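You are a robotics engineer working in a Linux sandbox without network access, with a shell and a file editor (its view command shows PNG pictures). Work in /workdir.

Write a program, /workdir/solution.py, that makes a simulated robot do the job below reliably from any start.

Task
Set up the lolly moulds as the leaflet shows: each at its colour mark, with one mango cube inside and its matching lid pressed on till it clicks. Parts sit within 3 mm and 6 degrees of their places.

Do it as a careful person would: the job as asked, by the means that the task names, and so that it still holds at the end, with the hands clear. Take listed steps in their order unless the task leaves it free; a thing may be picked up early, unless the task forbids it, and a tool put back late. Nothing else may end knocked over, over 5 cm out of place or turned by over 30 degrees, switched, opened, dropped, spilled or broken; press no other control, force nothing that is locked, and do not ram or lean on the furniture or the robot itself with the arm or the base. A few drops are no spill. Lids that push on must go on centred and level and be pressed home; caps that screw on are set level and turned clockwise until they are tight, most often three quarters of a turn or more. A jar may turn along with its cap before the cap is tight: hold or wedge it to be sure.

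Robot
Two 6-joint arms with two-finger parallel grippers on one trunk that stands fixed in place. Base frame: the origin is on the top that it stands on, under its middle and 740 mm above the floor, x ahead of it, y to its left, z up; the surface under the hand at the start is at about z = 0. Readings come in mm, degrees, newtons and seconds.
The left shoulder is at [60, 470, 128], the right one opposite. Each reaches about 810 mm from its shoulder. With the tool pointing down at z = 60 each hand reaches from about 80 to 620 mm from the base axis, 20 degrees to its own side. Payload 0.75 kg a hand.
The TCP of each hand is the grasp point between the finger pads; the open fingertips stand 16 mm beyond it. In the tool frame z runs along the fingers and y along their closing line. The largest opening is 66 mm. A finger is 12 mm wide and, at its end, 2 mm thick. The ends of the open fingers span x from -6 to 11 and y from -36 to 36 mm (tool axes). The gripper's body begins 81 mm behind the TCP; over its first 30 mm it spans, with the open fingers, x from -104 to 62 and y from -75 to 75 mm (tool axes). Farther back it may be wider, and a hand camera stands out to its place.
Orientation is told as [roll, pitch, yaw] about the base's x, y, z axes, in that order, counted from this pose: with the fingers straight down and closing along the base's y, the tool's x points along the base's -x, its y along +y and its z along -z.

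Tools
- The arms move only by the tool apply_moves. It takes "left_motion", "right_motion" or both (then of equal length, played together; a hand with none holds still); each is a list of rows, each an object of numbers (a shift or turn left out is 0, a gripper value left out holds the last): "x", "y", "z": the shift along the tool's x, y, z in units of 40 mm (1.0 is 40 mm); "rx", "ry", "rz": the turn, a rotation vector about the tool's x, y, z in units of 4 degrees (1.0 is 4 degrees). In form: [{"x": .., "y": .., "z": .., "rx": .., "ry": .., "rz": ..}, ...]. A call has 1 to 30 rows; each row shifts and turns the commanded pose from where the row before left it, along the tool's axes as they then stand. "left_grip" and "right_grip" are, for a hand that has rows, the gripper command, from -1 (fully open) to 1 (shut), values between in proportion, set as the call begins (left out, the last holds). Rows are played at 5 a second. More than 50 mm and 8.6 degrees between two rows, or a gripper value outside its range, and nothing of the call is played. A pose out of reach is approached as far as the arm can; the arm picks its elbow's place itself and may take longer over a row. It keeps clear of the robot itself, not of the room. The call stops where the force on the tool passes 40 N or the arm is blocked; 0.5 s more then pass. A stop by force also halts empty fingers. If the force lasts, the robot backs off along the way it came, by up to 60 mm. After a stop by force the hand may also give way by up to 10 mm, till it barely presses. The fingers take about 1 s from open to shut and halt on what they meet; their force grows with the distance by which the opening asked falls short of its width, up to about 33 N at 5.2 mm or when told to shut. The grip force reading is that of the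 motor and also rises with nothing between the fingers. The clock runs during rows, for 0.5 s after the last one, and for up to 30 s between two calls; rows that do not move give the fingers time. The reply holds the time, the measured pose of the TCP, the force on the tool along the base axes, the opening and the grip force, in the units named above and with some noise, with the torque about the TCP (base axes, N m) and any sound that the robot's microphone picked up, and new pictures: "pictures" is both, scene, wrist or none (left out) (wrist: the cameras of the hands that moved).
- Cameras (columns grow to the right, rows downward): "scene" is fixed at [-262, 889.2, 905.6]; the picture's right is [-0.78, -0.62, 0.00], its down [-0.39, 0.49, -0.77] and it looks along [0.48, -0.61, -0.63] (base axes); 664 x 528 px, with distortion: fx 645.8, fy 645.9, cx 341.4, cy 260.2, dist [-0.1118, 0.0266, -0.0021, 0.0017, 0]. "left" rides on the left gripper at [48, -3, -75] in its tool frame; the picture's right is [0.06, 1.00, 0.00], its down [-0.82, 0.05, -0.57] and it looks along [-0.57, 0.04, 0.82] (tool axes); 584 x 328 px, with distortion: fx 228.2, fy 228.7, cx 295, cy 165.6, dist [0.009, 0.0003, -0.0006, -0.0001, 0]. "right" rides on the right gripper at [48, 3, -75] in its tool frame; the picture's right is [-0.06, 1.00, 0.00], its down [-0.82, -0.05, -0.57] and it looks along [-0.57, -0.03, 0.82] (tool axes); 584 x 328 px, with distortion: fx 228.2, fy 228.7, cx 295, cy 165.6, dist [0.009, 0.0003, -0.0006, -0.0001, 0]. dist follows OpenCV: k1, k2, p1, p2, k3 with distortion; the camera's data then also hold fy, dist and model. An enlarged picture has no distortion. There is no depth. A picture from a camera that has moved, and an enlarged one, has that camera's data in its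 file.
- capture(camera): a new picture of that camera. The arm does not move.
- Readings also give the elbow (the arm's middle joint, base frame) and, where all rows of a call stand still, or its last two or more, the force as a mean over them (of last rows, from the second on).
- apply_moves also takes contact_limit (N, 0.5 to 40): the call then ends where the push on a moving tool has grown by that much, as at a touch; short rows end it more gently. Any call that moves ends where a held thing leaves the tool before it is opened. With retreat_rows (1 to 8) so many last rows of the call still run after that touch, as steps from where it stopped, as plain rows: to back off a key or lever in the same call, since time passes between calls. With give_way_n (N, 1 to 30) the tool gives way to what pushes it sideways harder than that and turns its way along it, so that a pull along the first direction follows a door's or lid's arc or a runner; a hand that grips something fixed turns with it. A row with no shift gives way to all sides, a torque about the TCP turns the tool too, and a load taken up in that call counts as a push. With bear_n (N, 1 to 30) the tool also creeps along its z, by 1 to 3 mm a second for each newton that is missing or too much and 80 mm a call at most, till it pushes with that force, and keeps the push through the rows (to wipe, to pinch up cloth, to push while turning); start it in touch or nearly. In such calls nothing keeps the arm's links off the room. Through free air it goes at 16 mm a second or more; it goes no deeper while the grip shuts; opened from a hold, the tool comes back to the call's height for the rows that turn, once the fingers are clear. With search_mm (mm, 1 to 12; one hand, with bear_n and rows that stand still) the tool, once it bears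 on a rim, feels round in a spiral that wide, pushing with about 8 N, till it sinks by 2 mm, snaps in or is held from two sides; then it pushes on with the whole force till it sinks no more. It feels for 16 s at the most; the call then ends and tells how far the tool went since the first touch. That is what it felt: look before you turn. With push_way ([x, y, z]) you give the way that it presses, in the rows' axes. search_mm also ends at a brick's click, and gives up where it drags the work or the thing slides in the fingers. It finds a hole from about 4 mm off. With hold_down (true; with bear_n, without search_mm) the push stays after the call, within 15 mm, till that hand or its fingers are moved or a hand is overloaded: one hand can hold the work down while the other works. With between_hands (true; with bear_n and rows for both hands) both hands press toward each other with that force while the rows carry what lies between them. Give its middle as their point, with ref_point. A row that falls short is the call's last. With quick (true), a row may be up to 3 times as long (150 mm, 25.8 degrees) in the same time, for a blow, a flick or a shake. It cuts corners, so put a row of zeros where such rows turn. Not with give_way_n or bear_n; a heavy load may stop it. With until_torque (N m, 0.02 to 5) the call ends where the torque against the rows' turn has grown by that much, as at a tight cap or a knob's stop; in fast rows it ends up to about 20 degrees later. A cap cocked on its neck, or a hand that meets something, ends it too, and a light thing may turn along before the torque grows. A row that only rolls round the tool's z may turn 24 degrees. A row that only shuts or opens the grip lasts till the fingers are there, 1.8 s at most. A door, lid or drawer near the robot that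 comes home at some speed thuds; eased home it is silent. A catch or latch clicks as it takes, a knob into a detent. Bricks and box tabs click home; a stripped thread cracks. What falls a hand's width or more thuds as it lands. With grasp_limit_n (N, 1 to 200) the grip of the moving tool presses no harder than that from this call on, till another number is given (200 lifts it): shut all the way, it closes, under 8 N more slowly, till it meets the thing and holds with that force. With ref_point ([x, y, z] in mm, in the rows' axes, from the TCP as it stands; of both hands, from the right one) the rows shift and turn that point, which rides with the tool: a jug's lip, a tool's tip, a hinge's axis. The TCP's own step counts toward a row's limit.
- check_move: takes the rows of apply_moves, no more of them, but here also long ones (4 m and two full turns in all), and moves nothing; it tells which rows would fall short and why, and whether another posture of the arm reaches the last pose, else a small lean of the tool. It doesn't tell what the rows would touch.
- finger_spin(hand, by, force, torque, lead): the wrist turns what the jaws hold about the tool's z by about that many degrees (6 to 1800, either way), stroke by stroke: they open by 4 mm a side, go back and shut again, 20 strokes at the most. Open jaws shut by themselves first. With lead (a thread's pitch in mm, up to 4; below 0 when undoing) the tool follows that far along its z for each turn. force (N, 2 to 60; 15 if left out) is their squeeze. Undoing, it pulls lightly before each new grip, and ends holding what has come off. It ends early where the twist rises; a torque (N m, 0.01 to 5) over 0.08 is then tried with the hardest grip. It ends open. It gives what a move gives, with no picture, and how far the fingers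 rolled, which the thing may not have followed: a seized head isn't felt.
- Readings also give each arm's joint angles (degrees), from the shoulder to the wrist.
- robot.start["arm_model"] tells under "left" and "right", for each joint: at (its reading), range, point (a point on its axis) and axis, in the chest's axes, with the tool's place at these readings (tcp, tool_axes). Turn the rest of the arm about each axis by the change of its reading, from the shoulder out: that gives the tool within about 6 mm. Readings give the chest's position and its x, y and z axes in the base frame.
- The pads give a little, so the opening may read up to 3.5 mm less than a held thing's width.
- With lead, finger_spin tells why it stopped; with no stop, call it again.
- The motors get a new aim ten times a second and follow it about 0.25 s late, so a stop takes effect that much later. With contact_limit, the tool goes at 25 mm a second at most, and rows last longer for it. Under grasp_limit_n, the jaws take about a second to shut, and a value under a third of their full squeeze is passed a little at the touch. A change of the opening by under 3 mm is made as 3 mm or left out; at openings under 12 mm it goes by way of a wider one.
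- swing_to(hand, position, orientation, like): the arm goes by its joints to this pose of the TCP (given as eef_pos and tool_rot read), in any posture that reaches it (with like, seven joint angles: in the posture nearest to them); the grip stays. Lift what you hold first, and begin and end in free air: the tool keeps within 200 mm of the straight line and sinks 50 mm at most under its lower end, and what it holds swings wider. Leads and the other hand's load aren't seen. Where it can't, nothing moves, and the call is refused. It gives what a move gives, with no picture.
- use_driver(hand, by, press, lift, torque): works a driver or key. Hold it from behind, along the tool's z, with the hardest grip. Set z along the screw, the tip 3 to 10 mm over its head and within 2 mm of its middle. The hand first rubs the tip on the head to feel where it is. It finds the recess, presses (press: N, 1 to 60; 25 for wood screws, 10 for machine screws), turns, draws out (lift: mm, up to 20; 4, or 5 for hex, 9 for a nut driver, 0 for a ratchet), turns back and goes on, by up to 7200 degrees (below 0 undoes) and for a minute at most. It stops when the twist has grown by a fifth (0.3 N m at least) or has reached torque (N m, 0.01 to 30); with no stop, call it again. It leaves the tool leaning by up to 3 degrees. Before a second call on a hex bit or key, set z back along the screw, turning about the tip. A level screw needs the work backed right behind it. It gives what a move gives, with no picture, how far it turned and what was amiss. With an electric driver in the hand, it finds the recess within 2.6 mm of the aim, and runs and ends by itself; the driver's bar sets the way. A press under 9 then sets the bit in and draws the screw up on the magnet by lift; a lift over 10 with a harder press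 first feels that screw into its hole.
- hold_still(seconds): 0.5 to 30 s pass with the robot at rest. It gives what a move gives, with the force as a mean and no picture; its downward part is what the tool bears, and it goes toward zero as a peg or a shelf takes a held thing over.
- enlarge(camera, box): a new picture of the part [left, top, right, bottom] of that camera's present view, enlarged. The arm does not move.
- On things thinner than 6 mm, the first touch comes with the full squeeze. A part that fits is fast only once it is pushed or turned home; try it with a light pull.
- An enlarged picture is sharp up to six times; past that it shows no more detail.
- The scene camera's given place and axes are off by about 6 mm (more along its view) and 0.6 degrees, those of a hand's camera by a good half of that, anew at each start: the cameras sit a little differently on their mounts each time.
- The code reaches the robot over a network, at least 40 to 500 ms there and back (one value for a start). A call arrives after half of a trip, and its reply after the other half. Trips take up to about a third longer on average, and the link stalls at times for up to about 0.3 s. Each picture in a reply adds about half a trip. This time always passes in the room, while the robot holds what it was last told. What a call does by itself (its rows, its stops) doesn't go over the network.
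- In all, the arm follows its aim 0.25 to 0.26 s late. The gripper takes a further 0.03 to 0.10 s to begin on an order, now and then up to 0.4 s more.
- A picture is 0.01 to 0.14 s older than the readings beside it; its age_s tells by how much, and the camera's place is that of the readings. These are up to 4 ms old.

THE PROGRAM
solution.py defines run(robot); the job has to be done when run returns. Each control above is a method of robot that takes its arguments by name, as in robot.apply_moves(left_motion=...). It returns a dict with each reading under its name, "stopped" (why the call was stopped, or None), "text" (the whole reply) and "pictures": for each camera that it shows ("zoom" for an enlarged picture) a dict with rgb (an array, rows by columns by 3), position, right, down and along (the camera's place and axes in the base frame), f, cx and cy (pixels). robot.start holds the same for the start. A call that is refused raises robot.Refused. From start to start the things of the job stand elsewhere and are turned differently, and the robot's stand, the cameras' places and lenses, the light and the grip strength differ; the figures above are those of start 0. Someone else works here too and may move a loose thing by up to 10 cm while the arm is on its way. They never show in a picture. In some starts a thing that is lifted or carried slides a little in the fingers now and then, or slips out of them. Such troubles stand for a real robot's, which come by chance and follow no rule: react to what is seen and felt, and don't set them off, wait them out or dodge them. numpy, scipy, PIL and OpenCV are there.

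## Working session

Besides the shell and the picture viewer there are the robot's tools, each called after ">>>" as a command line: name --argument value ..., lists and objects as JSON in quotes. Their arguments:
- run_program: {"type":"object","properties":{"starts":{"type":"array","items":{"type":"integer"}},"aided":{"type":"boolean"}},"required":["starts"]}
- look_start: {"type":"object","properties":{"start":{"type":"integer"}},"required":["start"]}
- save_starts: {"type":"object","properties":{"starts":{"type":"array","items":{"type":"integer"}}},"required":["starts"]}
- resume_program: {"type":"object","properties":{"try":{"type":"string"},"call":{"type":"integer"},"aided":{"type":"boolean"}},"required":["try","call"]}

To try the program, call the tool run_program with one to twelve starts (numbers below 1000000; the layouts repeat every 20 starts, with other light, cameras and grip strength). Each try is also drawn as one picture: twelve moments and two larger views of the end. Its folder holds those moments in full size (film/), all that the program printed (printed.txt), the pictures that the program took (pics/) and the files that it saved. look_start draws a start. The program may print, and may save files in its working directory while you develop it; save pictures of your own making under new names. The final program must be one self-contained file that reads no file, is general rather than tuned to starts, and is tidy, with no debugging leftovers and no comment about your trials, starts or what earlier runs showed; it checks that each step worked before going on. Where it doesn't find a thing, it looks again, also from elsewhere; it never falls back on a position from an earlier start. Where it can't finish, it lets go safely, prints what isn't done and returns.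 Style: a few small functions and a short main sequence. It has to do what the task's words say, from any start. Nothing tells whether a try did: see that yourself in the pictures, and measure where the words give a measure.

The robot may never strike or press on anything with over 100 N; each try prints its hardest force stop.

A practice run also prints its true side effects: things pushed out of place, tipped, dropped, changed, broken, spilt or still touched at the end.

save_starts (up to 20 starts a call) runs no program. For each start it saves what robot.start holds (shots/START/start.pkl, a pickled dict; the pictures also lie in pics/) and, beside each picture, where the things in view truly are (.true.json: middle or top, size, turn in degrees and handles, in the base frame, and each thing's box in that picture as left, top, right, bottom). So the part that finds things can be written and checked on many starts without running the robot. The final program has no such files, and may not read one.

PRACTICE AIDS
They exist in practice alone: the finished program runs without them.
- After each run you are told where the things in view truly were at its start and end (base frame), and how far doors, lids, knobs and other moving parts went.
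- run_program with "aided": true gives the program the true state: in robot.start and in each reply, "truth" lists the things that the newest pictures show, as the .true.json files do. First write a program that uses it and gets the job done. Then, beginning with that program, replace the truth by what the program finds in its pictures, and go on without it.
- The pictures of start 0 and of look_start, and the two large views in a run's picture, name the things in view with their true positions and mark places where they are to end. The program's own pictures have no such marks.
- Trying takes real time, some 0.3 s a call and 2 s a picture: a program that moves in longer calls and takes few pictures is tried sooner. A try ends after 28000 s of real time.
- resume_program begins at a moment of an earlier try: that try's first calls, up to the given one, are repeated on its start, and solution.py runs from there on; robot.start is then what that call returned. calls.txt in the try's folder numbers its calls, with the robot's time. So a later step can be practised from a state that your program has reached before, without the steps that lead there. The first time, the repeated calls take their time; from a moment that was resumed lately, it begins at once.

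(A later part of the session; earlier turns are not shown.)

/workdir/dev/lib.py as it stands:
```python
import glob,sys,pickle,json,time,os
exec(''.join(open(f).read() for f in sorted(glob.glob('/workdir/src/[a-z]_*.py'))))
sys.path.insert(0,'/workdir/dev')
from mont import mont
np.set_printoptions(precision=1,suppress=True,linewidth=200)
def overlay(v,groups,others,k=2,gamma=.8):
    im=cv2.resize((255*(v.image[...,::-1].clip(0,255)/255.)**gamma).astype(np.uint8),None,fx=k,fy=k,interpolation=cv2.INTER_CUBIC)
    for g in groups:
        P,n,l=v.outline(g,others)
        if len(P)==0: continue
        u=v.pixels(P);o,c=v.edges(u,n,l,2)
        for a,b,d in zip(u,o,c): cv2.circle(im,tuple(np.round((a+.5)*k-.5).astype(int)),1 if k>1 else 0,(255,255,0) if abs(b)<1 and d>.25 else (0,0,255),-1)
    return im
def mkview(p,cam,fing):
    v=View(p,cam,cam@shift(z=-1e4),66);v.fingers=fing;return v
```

```bash
cd /workdir; cat dev/wrap.py; cat dev/lg.sh dev/sum.sh dev/show.py; ls runs | tail -15
```

```text
# ======== dev tracing (not part of the final program)
import pickle as _pk, time as _time, traceback as _tb
np.set_printoptions(precision=1, suppress=True, linewidth=250)
_LOG = open("log.txt", "w"); _VIEWS = []; _S = {"calls": 0}
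def _log(*a):
    print(f"[{_S['calls']}]", *a, file=_LOG, flush=True)
def _fmt(x):
    if isinstance(x, Thing): return f"{x.colour[0]}{x.kind}@{x.middle().round()}"
    if isinstance(x, Arm): return x.name
    if isinstance(x, np.ndarray) and x.shape == (4, 4): return f"<{x[:3,3]} az{heading(-x[:,0]):.0f} t{180-lean(x):.0f}>"
    if isinstance(x, (Scene, View)): return ""
    if isinstance(x, Hole): return f"H{x.x},{x.y},{x.colour[0]},{x.yaw}"
    if isinstance(x, (tuple, list)): return "(" + " ".join(_fmt(y) for y in x) + ")"
    if isinstance(x, float): return f"{x:.2f}"
    return str(x)
def _trace(name):
    f = globals().get(name)
    if f is None: return
    def g(*a, **k):
        r = f(*a, **k); _log(name, _fmt([x for x in a if not isinstance(x, (list, Scene, View))]), "->", _fmt(r)); return r
    globals()[name] = g
for _n in ("calibrate", "approach", "take", "aim", "put", "press", "feel", "drop", "check", "next_place", "let_go"): _trace(_n)
_adj = adjust
def adjust(arms, shots, stand):
    r = _adj(arms, shots, stand)
    if len(shots) >= 17: _log("adjust", len(shots), r.max().round(1), unscrew(stand.pose))
    return r
_mh = measure_held
def measure_held(scene, arm, view, *a):
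    b = arm.in_hand; r = _mh(scene, arm, view, *a); d = arm.in_hand
    if not arm.held: _log("held LOST"); return r
    m = placed(inv(arm.held.pose), arm.held.middle())
    _log("held", r, "moved in tool axes", placed(d, m) - placed(b, m), unscrew(d @ inv(b))[3:]); return r
_loc = Scene.locate
def _locate(self, view, thing, *a, **k):
    b = thing.pose; r = _loc(self, view, thing, *a, **k)
    if thing.kind == "stand" and thing in self.things: _log("stand", r, (thing.pose - b)[:3, 3], round(unscrew(thing.pose @ inv(b))[5], 2))
    return r
Scene.locate = _locate
_upd = Scene.update
def _update(self, view, *a, **k):
    b = {t: t.middle() for t in self.things}; _upd(self, view, *a, **k)
    ch = ["-" + _fmt(t) for t in b if t not in self.things] + ["+" + _fmt(t) for t in self.things if t not in b]
    ch += [f"~{_fmt(t)}{t.middle()-b[t]}" for t in self.things if t in b and norm(t.middle() - b[t]) > 3]
    if ch: _log("update", *ch)
Scene.update = _update
_se = search
def search(scene, arms, kind):
    c = _S["calls"]; r = _se(scene, arms, kind)
    if c != _S["calls"]: _log("search", kind, "looks", (_S["calls"] - c) // 3, "->", r)
    return r
_co = View.contents
def _contents(self, m): r = _co(self, m); _log("contents", m.colour, round(r, 3)); return r
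View.contents = _contents
_vi = View.__init__
def _vinit(self, picture, *a): _vi(self, picture, *a); self.picture = picture
View.__init__ = _vinit
_put = put
def put(arm, tool, *a):
    _S["goal"] = tool
    try: return _put(arm, tool, *a)
    finally: _S.pop("goal")
_touch = Arm.touch
def _touchw(self, tool): _touch(self, tool); _log("touched", self.offset(_S["goal"]), self.read("ft_force")[2])
Arm.touch = _touchw
_look = Arm.look
def _snap():
    if _VIEWS and "scene" in _S: _VIEWS[-1]["things"] = [(t.kind, t.colour, t.rest, t.pose, t.hole and tuple(t.hole)) for t in _S["scene"].things]
def _lookw(self):
    v = _look(self)
    if len(_VIEWS) > 420: raise RuntimeError("too many looks")
    _VIEWS.append(dict(call=_S["calls"], arm=self.name, picture={k: x for k, x in v.picture.items() if k != "rgb"}, camera=v.camera, tool=self.pose(), width=self.read("width"), in_hand=self.in_hand if self.held else None, truth=_S.get("truth"), tag=_S.pop("tag", None), reading=self.reading))
    _snap(); _VIEWS[-1]["before"] = _VIEWS[-1].get("things"); _S["fresh"] = True
    _log("look", len(_VIEWS) - 1, self.name, _fmt(self.pose())); return v
Arm.look = _lookw
_play = Arm.play
def _playw(self, rows, grip=None, **o):
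    if _S.pop("fresh", 0): _snap()
    r = _play(self, rows, grip, **o); p = self.reply
    extra = [l for l in p["text"].split("\n") if not l.startswith(("left", "right", "chest", "t:")) and l.strip()]
    where = _fmt(self.pose())
    if "goal" in _S: where = f"d{((self.pose() - _S['goal']) @ self.in_hand)[:3, 3]} r{unscrew(self.pose() @ inv(_S['goal']))[3:]}"
    _log(f"  {self.name[0]} n{len(rows)} {where} F{np.array(self.read('ft_force'))} w{self.read('width')}/{self.read('gripper_force')}", "" if grip is None else f"g{grip:.0f}", {k: _fmt(x) for k, x in o.items()} or "", "STOP " + p["stopped"] if p["stopped"] else "", *extra)
    return r
Arm.play = _playw
_si = Scene.__init__
def _sinit(self, *a): _si(self, *a); _S["scene"] = self
Scene.__init__ = _sinit
_ai = Arm.__init__
def _ainit(self, *a): _ai(self, *a); _S[self.name] = self
Arm.__init__ = _ainit
_run = run
class _Robot:
    def __init__(self, r): self._r = r
    def __getattr__(self, n):
        if n in ("apply_moves", "hold_still"): _S["calls"] += 1
        return getattr(self._r, n)
    def capture(self, **k):
        _S["calls"] += 1; p = self._r.capture(**k); _S["truth"] = p.get("truth")
        for t in _S["truth"] or []:
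            if t["name"] == "lolly stand" and (t["centre"][:2], t["yaw"]) != _S.get("st"): _S["st"] = (t["centre"][:2], t["yaw"]); _log("TRUE stand", *_S["st"])
        return p
def run(robot):
    robot = _Robot(robot)
    t0 = _time.time(); c0 = _time.process_time()
    try: _run(robot)
    except Exception: _log(_tb.format_exc()); print(_tb.format_exc()[-600:])
    try: _snap(); _pk.dump(dict(fixed=1, views=_VIEWS, errors={n: _S[n].errors for n in ("left", "right")}), open("views.pkl", "wb"))
    except Exception as e: print("pickle", e)
    import re as _re
    _L = open("log.txt").read(); _n = lambda p: len(_re.findall(p, _L))
    print({k: v for k, v in dict(stop=_n("STOP"), take=_n("take.*False"), put=_n("put.*False"), held=_n("held False"), lost=_n("held LOST"), stand=_n("stand False"), check=_n("check.*-> False"), aim=_n("aim.*None"), appr=_n("approach.*None"), thud=_n("thud"), touch=_n("touched"), press=_n("press.*False"), relay=_n(r"put.*H\S+,\w,[1-9]")).items() if v})
    print(f"calls {_S['calls']} looks {len(_VIEWS)} real {_time.time()-t0:.0f} cpu {_time.process_time()-c0:.0f}")
#!/bin/bash
# lg.sh run from to
awk -F'[][]' -v a=$2 -v b=$3 '$2>=a && $2<=b' /workdir/runs/$1/log.txt | sed -E 's/(left|right) joints allow[^]]*\]//; s/  +/ /g; s/grasp_limit_n/lim/' | cut -c1-${4:-190}
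#!/bin/bash
for r in /workdir/runs/$1*; do echo "== $(basename $r) $(head -3 $r/printed.txt | tr '\n' ' ')"; grep -E "STOP|held LOST|approach.*None|search.*False|press.*False|put.*False|take.*False|held False|stand False|Trace|thud|check.*-> False|aim.*None|best_take.*None" $r/log.txt | sed -E 's/<[^>]*>//g; s/  +/ /g' | cut -c1-${3:-130} | head -${2:-10}; done
# show.py run out cols scale look... : overlays of what the program believed after each look
exec(open('/workdir/dev/lib.py').read())
def load(run):
    D=pickle.load(open(f'/workdir/runs/{run}/views.pkl','rb'))
    fs=[f for f in sorted(glob.glob(f'/workdir/runs/{run}/pics/*.png'),key=lambda f:int(os.path.basename(f).split('_')[0])) if not os.path.basename(f).startswith('000') and f.endswith(('left.png','right.png'))]
    for d,f in zip(D['views'],fs[-len(D['views']):]): d['file']=f
    for n in ('left','right'):
        V=[d for d in D['views'] if d['arm']==n and 'reading' in d]
        if not V or 'fixed' in D: continue
        st=pickle.load(open(f'/workdir/shots/{int(run.split("start")[1])%20}/start.pkl','rb'));p=st['pictures'][n]
        rd=frame(Rotation.from_euler('xyz',st[n+'_tool_rot'],degrees=True).as_matrix(),st[n+'_eef_pos'])@pointing(0,0)
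        m=inv(rd)@frame(Rotation.from_matrix(np.c_[p['right'],p['down'],p['along']]).as_matrix(),p['position'])
        D['mount',n]=m
        for d in V: d['stale']=d['tool'];d['tool']=d['camera']@inv(m@screw(D['errors'][n][9:]))
    return D
def view(d):
    return View(dict(d['picture'],rgb=np.ascontiguousarray(cv2.imread(d['file'])[...,::-1])),d['camera'],d['tool'],d['width'])
def things(d,key='things'):
    out=[]
    for k,c,r,p,h in d.get(key) or []:
        t=Thing(k,c,r,p);t.hole=h and Hole(*(tuple(h)+(0,))[:4]);out.append(t)
    return out
if __name__=='__main__':
    D=load(sys.argv[1]);ims=[]
    for a in sys.argv[4:]:
        d=D['views'][int(a.rstrip('r'))];v=view(d);T=things(d)
        im=overlay(v,[[t] for t in T] if not a.endswith('r') else [],T,2);cv2.putText(im,a,(6,40),0,1.2,(0,0,255),3);ims.append(im)
    mont(ims,int(sys.argv[2]),'/tmp/z.png',float(sys.argv[3]))
017_start33
018_start33
019_start33
020_start20
020_start25
020_start26
020_start27
020_start28
020_start29
020_start33
020_start35
020_start36
020_start39
020_start41
020_start42
```

```bash
cd /workdir; grep -n -E "put|check|stand|stop" runs/020*28*/printed.txt | grep -v "True" | cut -c1-200 | head -70
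```

```text
1:{'stop': 1, 'put': 7, 'stand': 7, 'check': 15, 'touch': 119, 'relay': 1}
```

```bash
cd /workdir; grep -E "^\[[0-9]+\] (put|check|stand False|press|feel|next_place|drop|TRUE)|STOP" runs/020_start28/log.txt | sed -E 's/<[^>]*>//g; s/  +/ /g' | cut -c1-130 | head -120
```

```text
[4] TRUE stand [375.0, 45.0] 81.0
[141] put (left H-70,-35,g,0) -> True
[148] check (mould H-70,-35,g,0 False) -> True
[177] put (left H-70,35,g,0) -> True
[183] check (mould H-70,35,g,0 False) -> True
[210] put (left H0,-35,o,0) -> True
[217] check (mould H0,-35,o,0 False) -> True
[247] put (left H70,-35,p,0) -> True
[253] check (mould H70,-35,p,0 False) -> True
[280] put (left H0,35,o,0) -> True
[286] check (mould H0,35,o,0 False) -> True
[313] put (left H70,35,p,0) -> True
[319] check (mould H70,35,p,0 False) -> True
[349] drop (left ) -> True
[349] put (left H-70,-35,g,0) -> True
[355] check (cube H-70,-35,g,0 False) -> True
[381] drop (left ) -> True
[381] put (left H-70,35,g,0) -> True
[386] check (cube H-70,35,g,0 False) -> True
[414] drop (left ) -> True
[414] put (left H0,-35,o,0) -> True
[419] check (cube H0,-35,o,0 False) -> True
[447] drop (left ) -> True
[447] put (left H70,-35,p,0) -> True
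[452] check (cube H70,-35,p,0 False) -> True
[482] drop (left ) -> True
[482] put (left H0,35,o,0) -> True
[487] check (cube H0,35,o,0 False) -> True
[514] drop (left ) -> True
[514] put (left H70,35,p,0) -> True
[519] check (cube H70,35,p,0 False) -> True
[519] next_place (H70,-35,p,0) -> H-70,35,p,35
[550] put (right H-70,35,p,35) -> True
[556] check (lid H-70,35,p,35 False) -> True
[556] next_place (H70,-35,p,0) -> H70,-35,p,0
[879] feel (left ) -> False
[879] put (left H70,-35,p,0) -> False
[1045] feel (left ) -> True
[1048] press (left ) -> True
[1048] put (left H70,-35,p,0) -> True
[1055] check (lid H70,-35,p,0 True) -> True
[1055] next_place (H70,35,p,0) -> H70,35,p,0
[1126] feel (right ) -> True
[1129] press (right ) -> True
[1129] put (right H70,35,p,0) -> True
[1137] check (lid H70,35,p,0 True) -> True
[1137] next_place (H0,-35,o,0) -> H0,-35,o,0
[1432] feel (right ) -> False
[1432] put (right H0,-35,o,0) -> False
[1760] feel (right ) -> False
[1760] put (right H0,-35,o,0) -> False
[1766] TRUE stand [374.0, 45.0] 81.0
[1766] check (lid H0,-35,o,0 False) -> False
[1917] check (lid H-70,-35,o,0) -> False
[1920] check (lid H-70,35,o,0) -> False
[1923] check (lid H0,-35,o,0) -> False
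[1926] check (lid H0,35,o,0) -> False
[1926] next_place (H0,-35,o,0) -> H0,-35,o,0
[1950] put (right H0,-35,o,0) -> False
[1957] put (right H0,-35,o,0) -> False
[1964] put (right H0,-35,o,0) -> False
[1971] r n3 d[ 1.2 3.8 50.7] r[ 1. -0.6 0.2] F[-1.9 -3.5 -2.2] w11.1/26.3 STOP stopped in row 3 (right hand): the force on the too
[1971] put (right H0,-35,o,0) -> False
[1984] check (lid H0,-35,o,0 False) -> False
[2117] check (lid H-70,-35,o,0) -> False
[2120] check (lid H-70,35,o,0) -> False
[2123] check (lid H0,-35,o,0) -> False
[2126] check (lid H0,35,o,0) -> False
[2126] next_place (H-70,-35,g,0) -> H-70,-35,g,0
[2159] feel (right ) -> True
[2161] press (right ) -> True
[2161] put (right H-70,-35,g,0) -> True
[2168] stand False [0. 0. 0.] 0.0
[2168] stand False [0. 0. 0.] 0.0
[2168] stand False [0. 0. 0.] 0.0
[2168] stand False [0. 0. 0.] 0.0
[2168] stand False [0. 0. 0.] 0.0
[2168] stand False [0. 0. 0.] 0.0
[2168] stand False [0. 0. 0.] 0.0
[2168] check (lid H-70,-35,g,0 True) -> True
[2325] check (lid H-70,35,o,0) -> False
[2328] check (lid H0,-35,o,0) -> False
[2331] check (lid H0,35,o,0) -> False
[2331] next_place (H0,35,o,0) -> H0,35,o,0
[2364] feel (right ) -> True
[2368] press (right ) -> True
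[2368] put (right H0,35,o,0) -> True
[2375] check (lid H0,35,o,0 True) -> True
[2525] check (lid H-70,35,o,0) -> False
[2528] check (lid H0,-35,o,0) -> False
[2528] next_place (H-70,35,g,0) -> H-70,35,g,0
[2572] feel (right ) -> True
[2576] press (right ) -> True
[2576] put (right H-70,35,g,0) -> True
[2582] check (lid H-70,35,g,0 True) -> True
[2729] check (lid H0,-35,o,0) -> True
[2729] next_place (H0,-35,o,0) -> H0,-35,o,0
[2815] feel (left ) -> True
[2818] press (left ) -> True
[2818] put (left H0,-35,o,0) -> True
[2825] TRUE stand [373.0, 45.0] 81.0
[2825] check (lid H0,-35,o,0 True) -> True
```

```bash
cd /workdir; dev/lg.sh 020_start26 325 385 170; python3 dev/show.py 020_start26 2 0.6 68 69 70 70r
```

```text
[325] l n16 <[218.6 175.3 102.5] az-13 t1> F[ 0.8 -1.5 5.1] w66.0/0.0 g66 
[327] look 65 left <[218.4 175.7 102.3] az-13 t1>
[327] update ~mcube@[222. 123. 16.][2.9 2.6 0. ]
[328] l n18 <[232. 515.4 227.2] az0 t0> F[-3.4 -1.6 -5.9] w66.0/0.0 
[329] r n30 <[228.8 97.7 127.2] az108 t18> F[1.9 2.4 4.8] w65.8/0.1 g66 
[330] r n2 <[227.3 94.3 79.9] az108 t17> F[2.9 9.2 3.5] w65.8/0.1 g66 
[332] look 66 right <[229.2 93.6 78. ] az108 t17>
[332] update ~mcube@[220. 121. 16.][-2.1 -2.7 -0.2]
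[333] r n30 <[ 228.7 -517.2 223. ] az-0 t2> F[-4. 1.7 -6. ] w65.8/0.0 
[334] r n1 <[ 228.9 -517.4 223.3] az-0 t2> F[-4.2 2. -6.1] w65.8/0.1 
[335] l n18 <[220.3 238.2 98.6] az2 t1> F[ 0.1 -0.8 4.2] w66.0/0.0 g66 
[337] look 67 left <[219.9 238.4 97.9] az2 t1>
[337] update ~mcube@[222. 123. 16.][2.3 2.4 0.4]
[337] approach (cube H70,35,p,0) -> (left mcube@[219. 232. 16.] <[223.4 231.7 27.9] az-2 t0> <[ 4. 0. 12.] az-0 t0>)
[338] l n2 <[226.1 231.1 80.2] az-2 t0> F[-0.1 -1. 4.3] w36.0/0.1 g36 
[339] l n2 <[223.7 231.3 66.5] az-2 t0> F[-0.5 -0.5 4.6] w36.0/0.1 g36 
[341] look 68 left <[222.9 231.2 66.1] az-2 t0>
[342] l n2 <[223.3 231.6 51.9] az-2 t0> F[ 1. -0.4 4.6] w36.0/0.1 g36 
[343] l n1 <[223.1 232. 41.7] az-2 t0> F[1. 0. 4.] w36.0/0.0 g36 
[344] l n1 <[223.7 231. 33.7] az-2 t0> F[ 0.1 -0.8 4.5] w36.0/0.1 g36 
[345] l n1 <[222.9 231.1 27.4] az-2 t0> F[ 0.8 -1.6 5.2] w36.0/0.0 g36 
[346] l n4 <[222.4 232.1 26.4] az-2 t0> F[ 1.3 -1.2 3.3] w19.6/4.6 g0 {'lim': '4'} 
[347] l n5 <[222.9 231.4 71.9] az-2 t0> F[ 1.8 0.1 -7.3] w19.6/5.0 
[349] look 69 left <[223. 231.1 72.6] az-2 t0>
[349] held True moved in tool axes [-0. 0.7 -0.2] [ 0. 0. -0.1]
[349] take (left mcube@[220. 231. 62.] <[223.4 231.7 27.9] az-2 t0> <[ 4. 0. 12.] az-0 t0>) -> True
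[350] l n19 <[238.7 -29.5 178. ] az-75 t0> F[-6.5 18.6 -6.5] w19.6/5.3 
[352] look 70 left <[239.4 -28.5 177.9] az-75 t0>
[352] stand True [-0.5 1.3 -0.2] 0.09
[352] held True moved in tool axes [ 7.5 -0.4 -19.8] [ 0. 0. -0.]
[353] l n10 <[ 227.1 -191.6 119.4] az-75 t41> F[-0.2 -0.6 4.5] w19.6/4.4 
[353] aim (left H70,35,p,0) -> <[ 227.8 -191.7 94.7] az-75 t42>
[355] l n2 d[-0.5 -0.4 15. ] r[ 0. -0.1 -0.3] F[ 0.1 -3.1 4.6] w19.6/4.5 
[356] l n2 d[ 0.1 -1.4 12.3] r[-0.7 -0.3 0.4] F[ 1.9 -4.1 6.8] w19.7/4.5 
[357] l n1 d[ 0.2 -1.9 11.8] r[-0.9 -0.4 0.3] F[ 5.3 -15.7 8.8] w19.7/4.5 
[358] l n1 d[-0.5 -0.3 11.9] r[-0.4 -0.2 0.3] F[-1.9 1.6 4.5] w19.7/4.9 
[359] l n2 d[ 0.1 -1.6 11.4] r[-1.2 -0.3 0.2] F[ 1.3 -6. 12.1] w19.7/4.2 
[360] l n2 d[ 0.3 -1.7 11.2] r[-1.2 -0.3 0.1] F[ 2. -7.4 16.6] w19.6/4.8 
[361] l n2 d[ 0.4 -1.7 11.1] r[-1.2 -0.1 0. ] F[ 0.7 -2.1 20.4] w19.6/5.1 
[362] l n4 d[-0.5 -1.1 10.7] r[-1.1 0.6 0.5] F[-1.8 6.8 18.1] w26.6/0.2 g27 
[363] l n5 d[ 1.8 -1. 10.5] r[-1. 0.2 0.5] F[-0.6 8.3 18.7] w20.3/3.6 g4 
[363] drop (left <[ 227.8 -191.7 94.7] az-75 t42>) -> False
[363] put (left <[ 227.8 -191.7 94.7] az-75 t42> H70,35,p,0) -> False
[364] l n3 <[ 235.5 -187.7 104.2] az-75 t41> F[ 3.5 -11.3 9.4] w13.3/2.6 
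[365] l n10 <[230.6 -28.6 160. ] az-75 t3> F[-0.7 1.3 -4.8] w4.0/0.2 
[367] look 71 left <[231.5 -27.1 160.5] az-75 t3>
[367] stand True [ 0.9 -0.7 -1.1] -0.37
[367] held LOST
[367] aim (left H70,35,p,0) -> None
[368] l n3 <[229.2 -24.5 197. ] az-75 t3> F[-7.4 19.2 -7.7] w4.0/0.0 
[369] l n3 <[219.2 4.7 244.4] az-75 t4> F[ 0.6 -3. -4.6] w65.8/0.0 g66 
[369] let_go (left) -> None
[370] l n21 <[230.4 519.1 224. ] az-0 t3> F[-4.1 -2.3 -4.6] w65.8/0.0 
[371] r n17 <[ 224.2 -185.2 162.3] az-30 t31> F[-5.3 -5.7 -2.9] w65.8/0.0 
[373] look 72 right <[ 224.2 -184.3 162.9] az-30 t31>
[373] stand True [ 0.3 -0.2 0.8] -0.07
[373] contents purple -0.426
[373] check (cube H70,35,p,0 False) -> True
[374] r n30 <[181.4 97.7 144.3] az85 t20> F[1.1 2.2 4. ] w65.8/0.1 g66 
[375] r n2 <[181.8 95.6 97.5] az85 t19> F[0.9 1.5 3.7] w65.8/0.0 g66 
[377] look 73 right <[183.3 94.9 95.6] az85 t19>
[377] update ~mcube@[220. 121. 16.][-2. -2.5 -0.2]
[378] r n30 <[ 226.4 -515.5 222.8] az0 t1> F[-4.5 1.6 -5.8] w65.8/0.0 
[379] r n1 <[ 227.1 -515.9 222.8] az0 t1> F[-4.7 1.8 -6. ] w65.8/0.0 
[380] l n28 <[176.9 232.4 98. ] az-93 t1> F[ 0.4 -0.4 5.1] w65.8/0.1 g66 
[382] look 74 left <[177.7 234.4 97.1] az-93 t1>
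[382] update ~mcube@[221. 179. 16.][ 1.6 3.3 -0.1] ~mcube@[178. 178. 16.][ 0.6 3.2 -0. ]
[382] approach (cube H0,35,o,0) -> (left mcube@[177. 234. 16.] <[177.2 229.5 28.2] az-86 t0> <[ 4. 0. 12.] az-0 t0>)
[383] l n2 <[177.6 227.6 81.1] az-86 t0> F[ 0.3 -1.1 3.7] w52.8/0.1 g36 
[384] l n2 <[178.8 230. 65.5] az-85 t0> F[ 2.1 -2.3 3.4] w34.9/0.1 g36 
```

View /tmp/z.png

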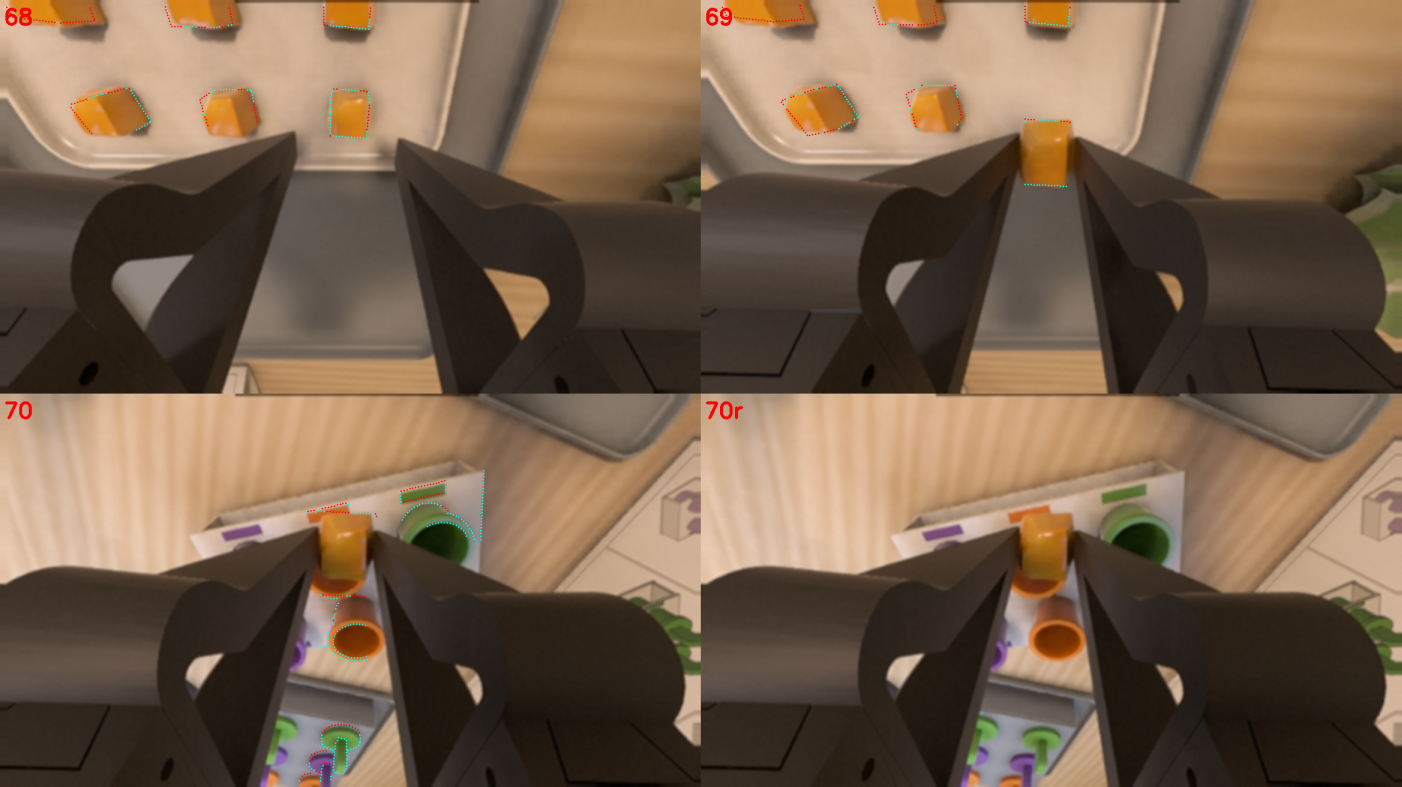

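```bash
cd /workdir; dev/lg.sh 020_start28 556 880 150 | grep -v -E "^\[[0-9]+\] l n" | head -70
```

```text
[556] look 98 right <[323. -22.9 167. ] az-31 t32>
[556] stand True [0.3 0.7 0.7] 0.05
[556] check (lid H-70,35,p,35 False) -> True
[556] next_place (H70,-35,p,0) -> H70,-35,p,0
[557] r n22 <[ 231.2 -516.4 227.9] az0 t2> F[ 1.1 0.6 -6.4] w65.9/0.0 
[560] look 99 left <[317. -6.6 176.5] az-64 t10>
[560] approach (lid H70,-35,p,0) -> (left plid@[324. -19. 93.] <[325.1 -21.1 118. ] az-63 t11> <[ 2.2 0. 34.7] az-0 t12>)
[564] look 100 left <[318.2 -13. 153.4] az-63 t11>
[572] look 101 left <[322.8 -20.2 160.8] az-63 t11>
[572] held True moved in tool axes [-1.2 0.9 -1. ] [-0. -0. 0.]
[572] take (left plid@[324. -19. 141.] <[325.1 -21.1 118. ] az-63 t11> <[ 2.2 0. 34.7] az-0 t12>) -> True
[575] look 102 left <[412.8 114.7 163.9] az-99 t12>
[575] stand True [-0.4 1.4 -0.4] 0.01
[575] held True moved in tool axes [-0.1 -0.1 -0. ] [ 0. 0. -0.1]
[576] aim (left H70,-35,p,0) -> <[413.2 111.5 114.1] az-99 t12>
[588] touched [ 0.6 -0.8 3.7] 12.0
[598] touched [-0.1 -0.7 3.9] 8.9
[606] touched [-0.2 1.2 4.2] 8.7
[620] touched [-1.3 0.5 4.1] 4.2
[628] touched [1.1 0.6 4. ] 10.4
[638] touched [-1.9 -0.5 9.7] 9.7
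[646] touched [-0.7 -1.3 9.7] 9.4
[654] touched [-1.5 -0.4 9.2] 11.3
[664] touched [ 0.4 -0.2 9.4] 10.0
[673] touched [-0.1 -0.7 9.4] 13.9
[683] touched [ 0.1 -0.3 9.3] 9.2
[691] touched [-0.2 -0.4 9.4] 12.1
[701] touched [ 0.6 -1. 8.7] 12.4
[713] touched [0.5 0.4 9.3] 9.8
[722] touched [ 0.2 -0. 9.3] 10.1
[730] touched [-0.3 0.4 9.4] 12.6
[739] touched [0.7 0.8 9.1] 14.0
[750] touched [-0.6 0.9 9.5] 12.0
[761] touched [-0.5 1.2 9.6] 10.8
[774] touched [-0.5 0.3 9.3] 14.4
[781] touched [ 1.3 -0.2 9. ] 10.6
[791] touched [-0.1 0.8 9.8] 11.0
[801] touched [-0.3 1.4 9.6] 10.5
[814] touched [-1.7 1.4 9.2] 10.6
[822] touched [1. 1.2 9.4] 10.0
[833] touched [ 1.8 -0.7 9.2] 11.8
[845] touched [-1.4 1.7 9.1] 13.5
[853] touched [1. 1.9 9.2] 11.2
[863] touched [ 1. -1.9 9.1] 8.6
[874] touched [-1.4 1.5 9.1] 13.7
[879] feel (left <[413.2 111.5 114.1] az-99 t12>) -> False
[879] put (left <[413.2 111.5 114.1] az-99 t12> H70,-35,p,0) -> False
```

```bash
cd /workdir; dev/lg.sh 020_start28 620 640 150; echo ...; dev/lg.sh 020_start28 875 1050 150 | grep -v -E "^\[[0-9]+\] l n"
```

```text
[620] l n2 d[-1.3 0.5 4.1] r[-0.3 -0.2 0. ] F[ 1.5 -0.9 4.2] w10.8/26.6 
[620] touched [-1.3 0.5 4.1] 4.2
[621] l n2 d[-1.1 2. 5.5] r[0.6 0.9 0.2] F[-9.9 7.1 -2.5] w10.8/26.3 
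[622] l n3 d[1.2 2.5 7. ] r[0.8 0.4 0.1] F[ 6.1 -5.4 -2.9] w10.8/25.6 
[623] l n1 d[0.8 1.6 7.6] r[ 0.1 -0.1 -0.2] F[ 12.3 -11.4 0.3] w10.8/26.4 
[624] l n4 d[1.2 1.1 7.6] r[-0.2 -0. 0.2] F[ 2. -1. 2.1] w10.8/26.4 
[625] l n1 d[1.8 1.2 6.1] r[-0.2 -0.1 0.2] F[ 2.7 -2.2 3.3] w10.8/26.0 
[626] l n1 d[0.9 1. 5.5] r[-0.2 -0. -0.2] F[ 1. -1.7 3.1] w10.8/25.7 
[627] l n1 d[1.4 1.7 4.4] r[ 0. -0.1 -0.3] F[0.1 0.2 2.8] w10.8/25.5 
[628] l n1 d[1.1 0.6 4. ] r[-0.4 -0.1 -0. ] F[ 6.5 -4.8 10.4] w10.8/26.0 
[628] touched [1.1 0.6 4. ] 10.4
[629] l n4 d[-2.3 -2.2 12.5] r[0.3 0.2 0.3] F[10.7 -9.5 0. ] w10.8/25.7 
[630] l n1 d[-2.3 0.6 10.4] r[0.1 0.2 0.1] F[ 12.1 -10.8 1.8] w10.8/25.9 
[631] l n2 d[-0.8 -0.6 10.1] r[-0.2 -0.2 0.2] F[ 3.1 -3.3 7. ] w10.8/25.9 
[632] l n1 d[-0.9 -0.5 10.1] r[-0.2 -0.3 0.2] F[ 7.4 -6.6 8.9] w10.8/26.2 
[633] l n1 d[-1. -0.1 9.9] r[-0.4 -0.1 0.3] F[ 1.1 -0.2 3.4] w10.8/25.7 
[634] l n1 d[-1. -0.1 9.9] r[-0.4 -0.1 0.3] F[ 5. -3.5 4.9] w10.8/25.2 
[635] l n2 d[-1.5 0.2 9.8] r[-0.2 -0. 0.3] F[0.1 0.8 4.9] w10.8/26.2 
[636] l n1 d[-1.9 -0.1 9.9] r[-0.2 -0.1 -0.2] F[0.6 0.7 7.9] w10.8/25.5 
[637] l n1 d[-2.1 -0.2 9.8] r[-0.1 -0. -0.2] F[-6.5 7.1 6.3] w10.8/25.8 
[638] l n1 d[-1.9 -0.5 9.7] r[-0.1 -0. -0.1] F[-4.7 6.6 9.7] w10.8/25.9 
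[638] touched [-1.9 -0.5 9.7] 9.7
[639] l n3 d[-4.7 -4.2 14.1] r[ 0.3 0.3 -0.2] F[-4.8 3.4 -2.7] w10.8/25.9 
[640] l n2 d[-3.6 -2.7 10.1] r[ 0.3 0.1 -0.2] F[ 9.9 -9.9 6.8] w10.8/26.2 
...
[879] feel (left <[413.2 111.5 114.1] az-99 t12>) -> False
[879] put (left <[413.2 111.5 114.1] az-99 t12> H70,-35,p,0) -> False
[883] look 103 left <[409.7 113.1 167.2] az-100 t12>
[883] stand True [-1.3 -0.5 -0.1] -0.69
[883] held True moved in tool axes [-0.6 0.2 -1.3] [-0. 0.1 -0.1]
[884] aim (left H70,-35,p,0) -> <[412.6 110.7 112.6] az-100 t12>
[895] touched [ 1.1 -1. 10.4] 12.1
[901] touched [ 0.1 -0.4 10.5] 11.9
[914] touched [ 0.6 1. 10.8] 9.4
[927] touched [-1.1 0.3 10.1] 11.2
[937] touched [-1.8 -0.5 10.5] 9.8
[947] touched [ 0. -1.8 9.9] 11.3
[958] touched [-0.6 2. 10.4] 12.0
[967] touched [ 1.8 0. 10.1] 10.7
[978] touched [ 1.7 0.4 10.2] 15.4
[989] touched [0.2 2.8 9.8] 10.1
[1003] touched [-2.4 2.2 10. ] 15.2
[1012] touched [-0.1 -1.3 10.5] 8.7
[1024] touched [-2.2 -1.8 10.3] 9.7
[1034] touched [ 2.1 2. 10.2] 10.0
[1045] touched [ 1.4 -2.5 6.6] 9.0
[1045] feel (left <[412.6 110.7 112.6] az-100 t12>) -> True
[1048] press (left <[412.6 110.7 112.6] az-100 t12>) -> True
[1048] put (left <[412.6 110.7 112.6] az-100 t12> H70,-35,p,0) -> True
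```

```bash
cd /workdir; dev/lg.sh 020_start28 1137 1770 110 | grep -v -E "^\[[0-9]+\] [lr] n" | sed 's/touched/t/' | tr '\n' ' ' | fold -w 250; echo; dev/lg.sh 020_start28 1926 1990 170
```

```text
[1137] look 109 left <[344.1 123.1 153.7] az39 t32> [1137] stand True [ 0.5 -0.5 -1.6] -0.25 [1137] check (lid H70,35,p,0 True) -> True [1137] next_place (H0,-35,o,0) -> H0,-35,o,0 [1141] look 110 right <[ 320.2 -327.3 139.1] az96 t31> [1141] approac
h (lid H0,-35,o,0) -> (right olid@[ 326. -368. 58.] <[ 324.7 -360.4 78.7] az99 t30> <[ 7.5 0. 30 [1145] look 111 right <[ 320.8 -338.2 111.8] az99 t30> [1153] look 112 right <[ 324.9 -357.6 122.3] az99 t30> [1153] held True moved in tool axes [2.8 1.
6 0.8] [-0.1 -0.1 -0.5] [1153] take (right olid@[ 326. -368. 103.] <[ 324.7 -360.4 78.7] az99 t30> <[ 7.5 0. 30.9] az-0 t30>) -> True [1158] look 113 right <[399.6 27. 155.1] az-100 t29> [1158] stand True [ 0.2 0.2 -0.1] -0.18 [1158] held True moved 
in tool axes [ 0. 0.1 -0.3] [ 0.1 -0. 0.7] [1159] aim (right H0,-35,o,0) -> <[402.6 30.5 111.5] az-99 t30> [1169] t [-0.4 0.2 12.8] 9.1 [1175] t [ 1.4 -0.4 12.6] 9.3 [1182] t [-0.5 0.5 12.9] 11.8 [1188] t [-1.1 0.3 12.6] 16.8 [1192] t [-0.2 -0.5 12.4
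] 19.2 [1198] t [ 0.8 -0.9 12.3] 12.7 [1204] t [ 0.5 -1.3 8.9] 12.9 [1213] t [0.3 1.4 9. ] 9.2 [1222] t [0.4 0.9 9.1] 11.8 [1235] t [-0.3 -0.6 9.3] 6.1 [1247] t [-0.2 0.8 9. ] 14.3 [1255] t [-0.6 0.9 9.2] 8.9 [1265] t [2.3 1.4 9. ] 9.7 [1279] t [-2.8
 0.1 12.6] 6.5 [1285] t [-1.4 -1.2 12.8] 9.2 [1292] t [-2.2 0.3 12.7] 12.2 [1302] t [-1.7 0.3 12.6] 8.8 [1311] t [-0.7 -1.3 12.7] 9.0 [1323] t [-2.2 0.3 12.3] 14.5 [1331] t [-1.2 -1. 12.2] 9.2 [1344] t [ 2.4 -0.5 8.6] 9.8 [1356] t [-2. -0.2 12.7] 11.
8 [1361] t [-1.1 -1.3 12.6] 9.2 [1370] t [-2.9 0.6 12.7] 10.5 [1378] t [-2.2 -0.3 12.8] 12.0 [1383] t [-1.1 -0.6 12.3] 11.7 [1397] t [-2. 1.8 12.1] 10.5 [1407] t [-0.5 -1.5 12. ] 10.9 [1415] t [-0.1 4. 12.3] 11.0 [1428] t [ 1. -1.6 8.3] 9.5 [1432] fe
el (right <[402.6 30.5 111.5] az-99 t30>) -> False [1432] put (right <[402.6 30.5 111.5] az-99 t30> H0,-35,o,0) -> False [1436] look 114 right <[400.2 30.6 171. ] az-99 t31> [1436] stand True [-0.6 -0.1 -0.5] -0.15 [1436] held True moved in tool axes
 [-2. 0.2 3.1] [-0. 0.1 -0.2] [1437] aim (right H0,-35,o,0) -> <[401.8 30.2 114.7] az-100 t30> [1450] t [2. 1.4 5.3] 10.0 [1462] t [ 0.5 -0.7 5.7] 5.6 [1476] t [ 0.3 -0.1 5.4] 12.4 [1484] t [ 0.7 -0.2 5.3] 9.9 [1495] t [-0.7 -0.9 5.8] 6.6 [1502] t [0
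.5 1.4 5.3] 9.3 [1514] t [0.2 1.2 5.5] 11.4 [1528] t [-1.5 0. 5.9] 10.6 [1537] t [-0.4 1.6 5.6] 11.4 [1547] t [ 0.3 -1.1 5.2] 8.6 [1556] t [2. 0.5 8.5] 10.1 [1569] t [1.2 0.6 5.2] 10.2 [1581] t [ 1.2 -0.5 8.6] 11.2 [1586] t [ 0.8 -0.5 5.1] 8.7 [1597]
 t [-1.1 -2.2 5.9] 6.8 [1606] t [ 1.1 -0.4 5.1] 11.6 [1619] t [-0.3 0.6 5.2] 11.0 [1631] t [-0.6 1.1 5.4] 13.3 [1643] t [-0.4 -1.7 5.2] 11.3 [1649] t [-0.8 -1.8 9. ] 8.9 [1659] t [ 0.2 -1.2 5.1] 9.2 [1671] t [ 1.1 -1. 4.5] 9.7 [1682] t [-1.9 -0.4 5.7
] 5.6 [1693] t [-1.2 -0.2 5.4] 8.7 [1705] t [-0.9 1.6 5.3] 11.8 [1719] t [ 1.2 -0.2 4.7] 9.5 [1728] t [2.7 0.9 7.8] 11.0 [1736] t [ 0.5 -0.9 5. ] 9.4 [1746] t [ 1.4 -1.7 8.2] 10.4 [1754] t [-3.5 2.3 9.1] 12.2 [1760] feel (right <[401.8 30.2 114.7] az
-100 t30>) -> False [1760] put (right <[401.8 30.2 114.7] az-100 t30> H0,-35,o,0) -> False [1763] let_go (right) -> None [1766] TRUE stand [374.0, 45.0] 81.0 [1766] look 115 right <[397.6 34.6 174.4] az-94 t32> [1766] stand True [-0.8 -0.1 0.1] 0.13 
[1766] check (lid H0,-35,o,0 False) -> False [1770] look 116 right <[ 408.5 -102.8 229.9] az46 t1> 
[1926] look 161 right <[329.6 49.2 170.8] az-88 t32>
[1926] stand True [0.1 0. 0.5] -0.04
[1926] check (lid H0,35,o,0) -> False
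[1926] next_place (H0,-35,o,0) -> H0,-35,o,0
[1927] r n30 <[ 377.3 -149.9 167.3] az17 t5> F[ 6.5 7.5 -0.7] w65.9/0.1 g66 
[1928] r n24 <[ 413.8 -310.1 141.8] az97 t29> F[1.7 0.6 3.4] w65.9/0.1 g66 
[1930] look 162 right <[ 412.9 -307.4 140.6] az97 t29>
[1930] approach (lid H0,-35,o,0) -> (right olid@[ 414. -353. 58.] <[ 413.6 -345.8 78.7] az96 t30> <[ 7.5 0. 30.9] az-0 t30>)
[1931] r n2 <[ 410.2 -321.5 123.7] az96 t30> F[ 9.1 6.7 -1. ] w30.0/0.0 g30 
[1932] r n2 <[ 411.1 -327.6 112.9] az96 t30> F[1.2 1.5 2.9] w30.0/0.1 g30 
[1934] look 163 right <[ 410.7 -325.2 112. ] az96 t30>
[1935] r n2 <[ 413.3 -335.1 100.9] az96 t30> F[0.6 0.9 3.8] w30.0/0.0 g30 
[1936] r n1 <[ 412.1 -339. 91.6] az96 t30> F[1.4 1.4 4.8] w30.0/0.1 g30 
[1937] r n1 <[ 412.8 -341.6 83.5] az96 t30> F[0.9 0.9 4. ] w30.0/0.1 g30 
[1938] r n1 <[ 413.9 -344.8 78.5] az96 t30> F[0.9 1.2 4.2] w30.0/0.0 g30 
[1939] r n4 <[ 413.9 -345.7 78.2] az97 t30> F[1. 0.7 5.4] w10.8/25.7 g0 {'lim': '200'} 
[1940] r n5 <[ 414.4 -345.9 121.1] az96 t30> F[ 1.3 0.6 -6.1] w10.8/26.1 
[1942] look 164 right <[ 414.1 -343. 121.1] az96 t30>
[1942] held True moved in tool axes [3.2 0.5 1.3] [-0.1 -0.2 -0.6]
[1942] take (right olid@[ 414. -353. 101.] <[ 413.6 -345.8 78.7] az96 t30> <[ 7.5 0. 30.9] az-0 t30>) -> True
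[1943] r n30 <[ 407.7 -173.3 225.8] az7 t9> F[-8.5 -7.8 -4.1] w10.8/26.1 
[1944] r n30 <[402.6 19.9 222.4] az-95 t28> F[-10.3 -14.6 -5.9] w10.8/26.3 
[1945] r n3 <[402.7 25.7 163.7] az-100 t29> F[10.6 14.7 5.4] w10.8/25.6 
[1947] look 165 right <[399.9 24.7 162.9] az-100 t29>
[1947] stand True [-0.3 -0.1 -0.3] 0.11
[1947] held True moved in tool axes [ 0.7 0.4 -1.5] [0. 0.2 0.2]
[1948] r n1 <[404.1 30.7 164. ] az-100 t30> F[-10.5 -11.8 -4.5] w10.8/26.1 
[1948] aim (right H0,-35,o,0) -> <[400.9 30.2 110.6] az-100 t30>
[1950] r n2 d[ 2.7 0.9 53.1] r[ 1.3 -0.9 0.1] F[ 7.9 9.1 10. ] w10.8/26.2 
[1950] put (right <[400.9 30.2 110.6] az-100 t30> H0,-35,o,0) -> False
[1951] r n1 <[403.1 30.4 163.3] az-99 t31> F[8.2 8.9 9.7] w10.8/26.2 
[1952] r n1 <[403.3 30.6 163.5] az-100 t31> F[-5.9 -8.7 4.7] w10.8/26.1 
[1954] look 166 right <[400.6 30.5 162.6] az-100 t31>
[1954] stand True [-0.4 0.3 -0.2] -0.17
[1954] held True moved in tool axes [ 0.2 -0.1 -0.1] [0.1 0.2 0.3]
[1955] r n1 <[403.5 31.3 163.5] az-99 t30> F[-6.3 -9.8 3.6] w10.8/26.2 
[1955] aim (right H0,-35,o,0) -> <[400.6 30.2 110.1] az-100 t30>
[1957] r n2 d[ 2.2 0.5 53.5] r[ 0.8 -0.8 -0.4] F[ 9.2 10.7 15.7] w10.8/26.4 
[1957] put (right <[400.6 30.2 110.1] az-100 t30> H0,-35,o,0) -> False
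[1958] r n1 <[402.1 30.2 163.4] az-100 t31> F[ 8.7 8.7 14.9] w10.8/26.2 
[1959] r n1 <[402.9 31.2 163.5] az-100 t30> F[-4.6 -8.2 13.2] w10.8/26.2 
[1961] look 167 right <[400.1 30.9 162.6] az-100 t30>
[1961] stand True [-0.1 0.2 0.1] 0.03
[1961] held True moved in tool axes [0. 0. 0.1] [-0. 0.2 -0.2]
[1962] r n1 <[402.7 31.6 163.5] az-100 t30> F[-3.7 -5.5 13. ] w10.8/25.8 
[1962] aim (right H0,-35,o,0) -> <[400.6 30.4 110.3] az-100 t30>
[1964] r n2 d[ 1.2 0.1 53. ] r[ 1.1 -0.6 -0.2] F[ 9.7 10.2 22.6] w11.1/26.2 
[1964] put (right <[400.6 30.4 110.3] az-100 t30> H0,-35,o,0) -> False
[1965] r n1 <[401.3 29.9 163. ] az-100 t31> F[ 9. 9.6 23.5] w11.1/25.9 
[1966] r n1 <[401.4 30.7 163.3] az-100 t30> F[ -5.1 -10. 17.9] w11.1/26.0 
[1968] look 168 right <[398.8 30.6 162.3] az-100 t30>
[1968] stand True [-0.1 -0.1 -0.1] 0.04
[1968] held True moved in tool axes [-0.6 -0.4 1.5] [ 0.1 -0. 0.3]
[1969] r n1 <[401.3 30.7 163.3] az-100 t30> F[-7.1 -9.3 16.4] w11.1/26.2 
[1969] aim (right H0,-35,o,0) -> <[400.9 30.2 111.7] az-99 t30>
[1971] r n3 d[ 1.2 3.8 50.7] r[ 1. -0.6 0.2] F[-1.9 -3.5 -2.2] w11.1/26.3 STOP stopped in row 3 (right hand): the force on the tool passed its limit at 40 N (the readings
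[1971] put (right <[400.9 30.2 111.7] az-99 t30> H0,-35,o,0) -> False
[1972] r n1 <[401.9 33.2 165.9] az-99 t31> F[-5.1 -7.5 -3.7] w11.1/26.3 stops so far: 1, the hardest at 40 N
[1973] r n21 <[ 411.9 -361.7 133.4] az-83 t31> F[ 0.6 -0.6 3.7] w10.8/26.1 stops so far: 1, the hardest at 40 N
[1974] r n2 <[ 413.4 -361.6 123.2] az-83 t30> F[-1.8 -0.9 1.7] w10.8/25.7 stops so far: 1, the hardest at 40 N
[1975] r n2 <[ 416.3 -364. 116.3] az-83 t30> F[ 1. -0.1 3.4] w10.8/25.8 stops so far: 1, the hardest at 40 N
[1976] r n2 <[ 416. -364.2 104.1] az-84 t29> F[ 1.5 -0.2 3.7] w10.8/26.2 stops so far: 1, the hardest at 40 N
[1977] r n2 <[ 414. -363.9 92.2] az-83 t30> F[0.9 0.3 2.5] w10.8/25.7 stops so far: 1, the hardest at 40 N
[1978] r n2 <[ 415.4 -363.1 81.5] az-83 t30> F[ 1.7 -1.3 9.3] w10.8/26.0 stops so far: 1, the hardest at 40 N
[1979] r n4 <[ 414.9 -363.4 78.1] az-83 t30> F[-0.8 -0.3 3.1] w24.8/0.1 g25 stops so far: 1, the hardest at 40 N
[1980] r n4 <[ 414.9 -364.2 111.5] az-84 t30> F[ 0.8 -0.7 -6. ] w24.8/0.0 stops so far: 1, the hardest at 40 N
[1981] r n2 <[ 419.1 -390.1 159.2] az-83 t30> F[ 0.4 0.4 -5.2] w65.9/0.0 g66 stops so far: 1, the hardest at 40 N
[1981] let_go (right) -> None
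[1982] r n18 <[397.4 37.2 162.5] az-93 t30> F[-10.7 -13.8 -4.1] w65.9/0.0 stops so far: 1, the hardest at 40 N
[1984] look 169 right <[395.4 37.3 161.5] az-93 t30>
[1984] stand True [ 0.5 -0.3 0.6] 0.02
[1984] check (lid H0,-35,o,0 False) -> False
[1985] r n22 <[ 470.9 -380.6 226.1] az12 t1> F[-12.3 -2.6 -6. ] w65.9/0.0 g66 stops so far: 1, the hardest at 40 N
[1987] look 170 right <[ 471.7 -380.2 226.8] az12 t1>
[1987] update +olid@[ 413. -355. 59.]
[1988] r n8 <[ 329.4 -382.1 230.7] az19 t0> F[8.1 2.5 3.5] w65.9/0.2 g66 stops so far: 1, the hardest at 40 N
[1990] look 171 right <[ 329.1 -381.4 230.3] az19 t0>
```

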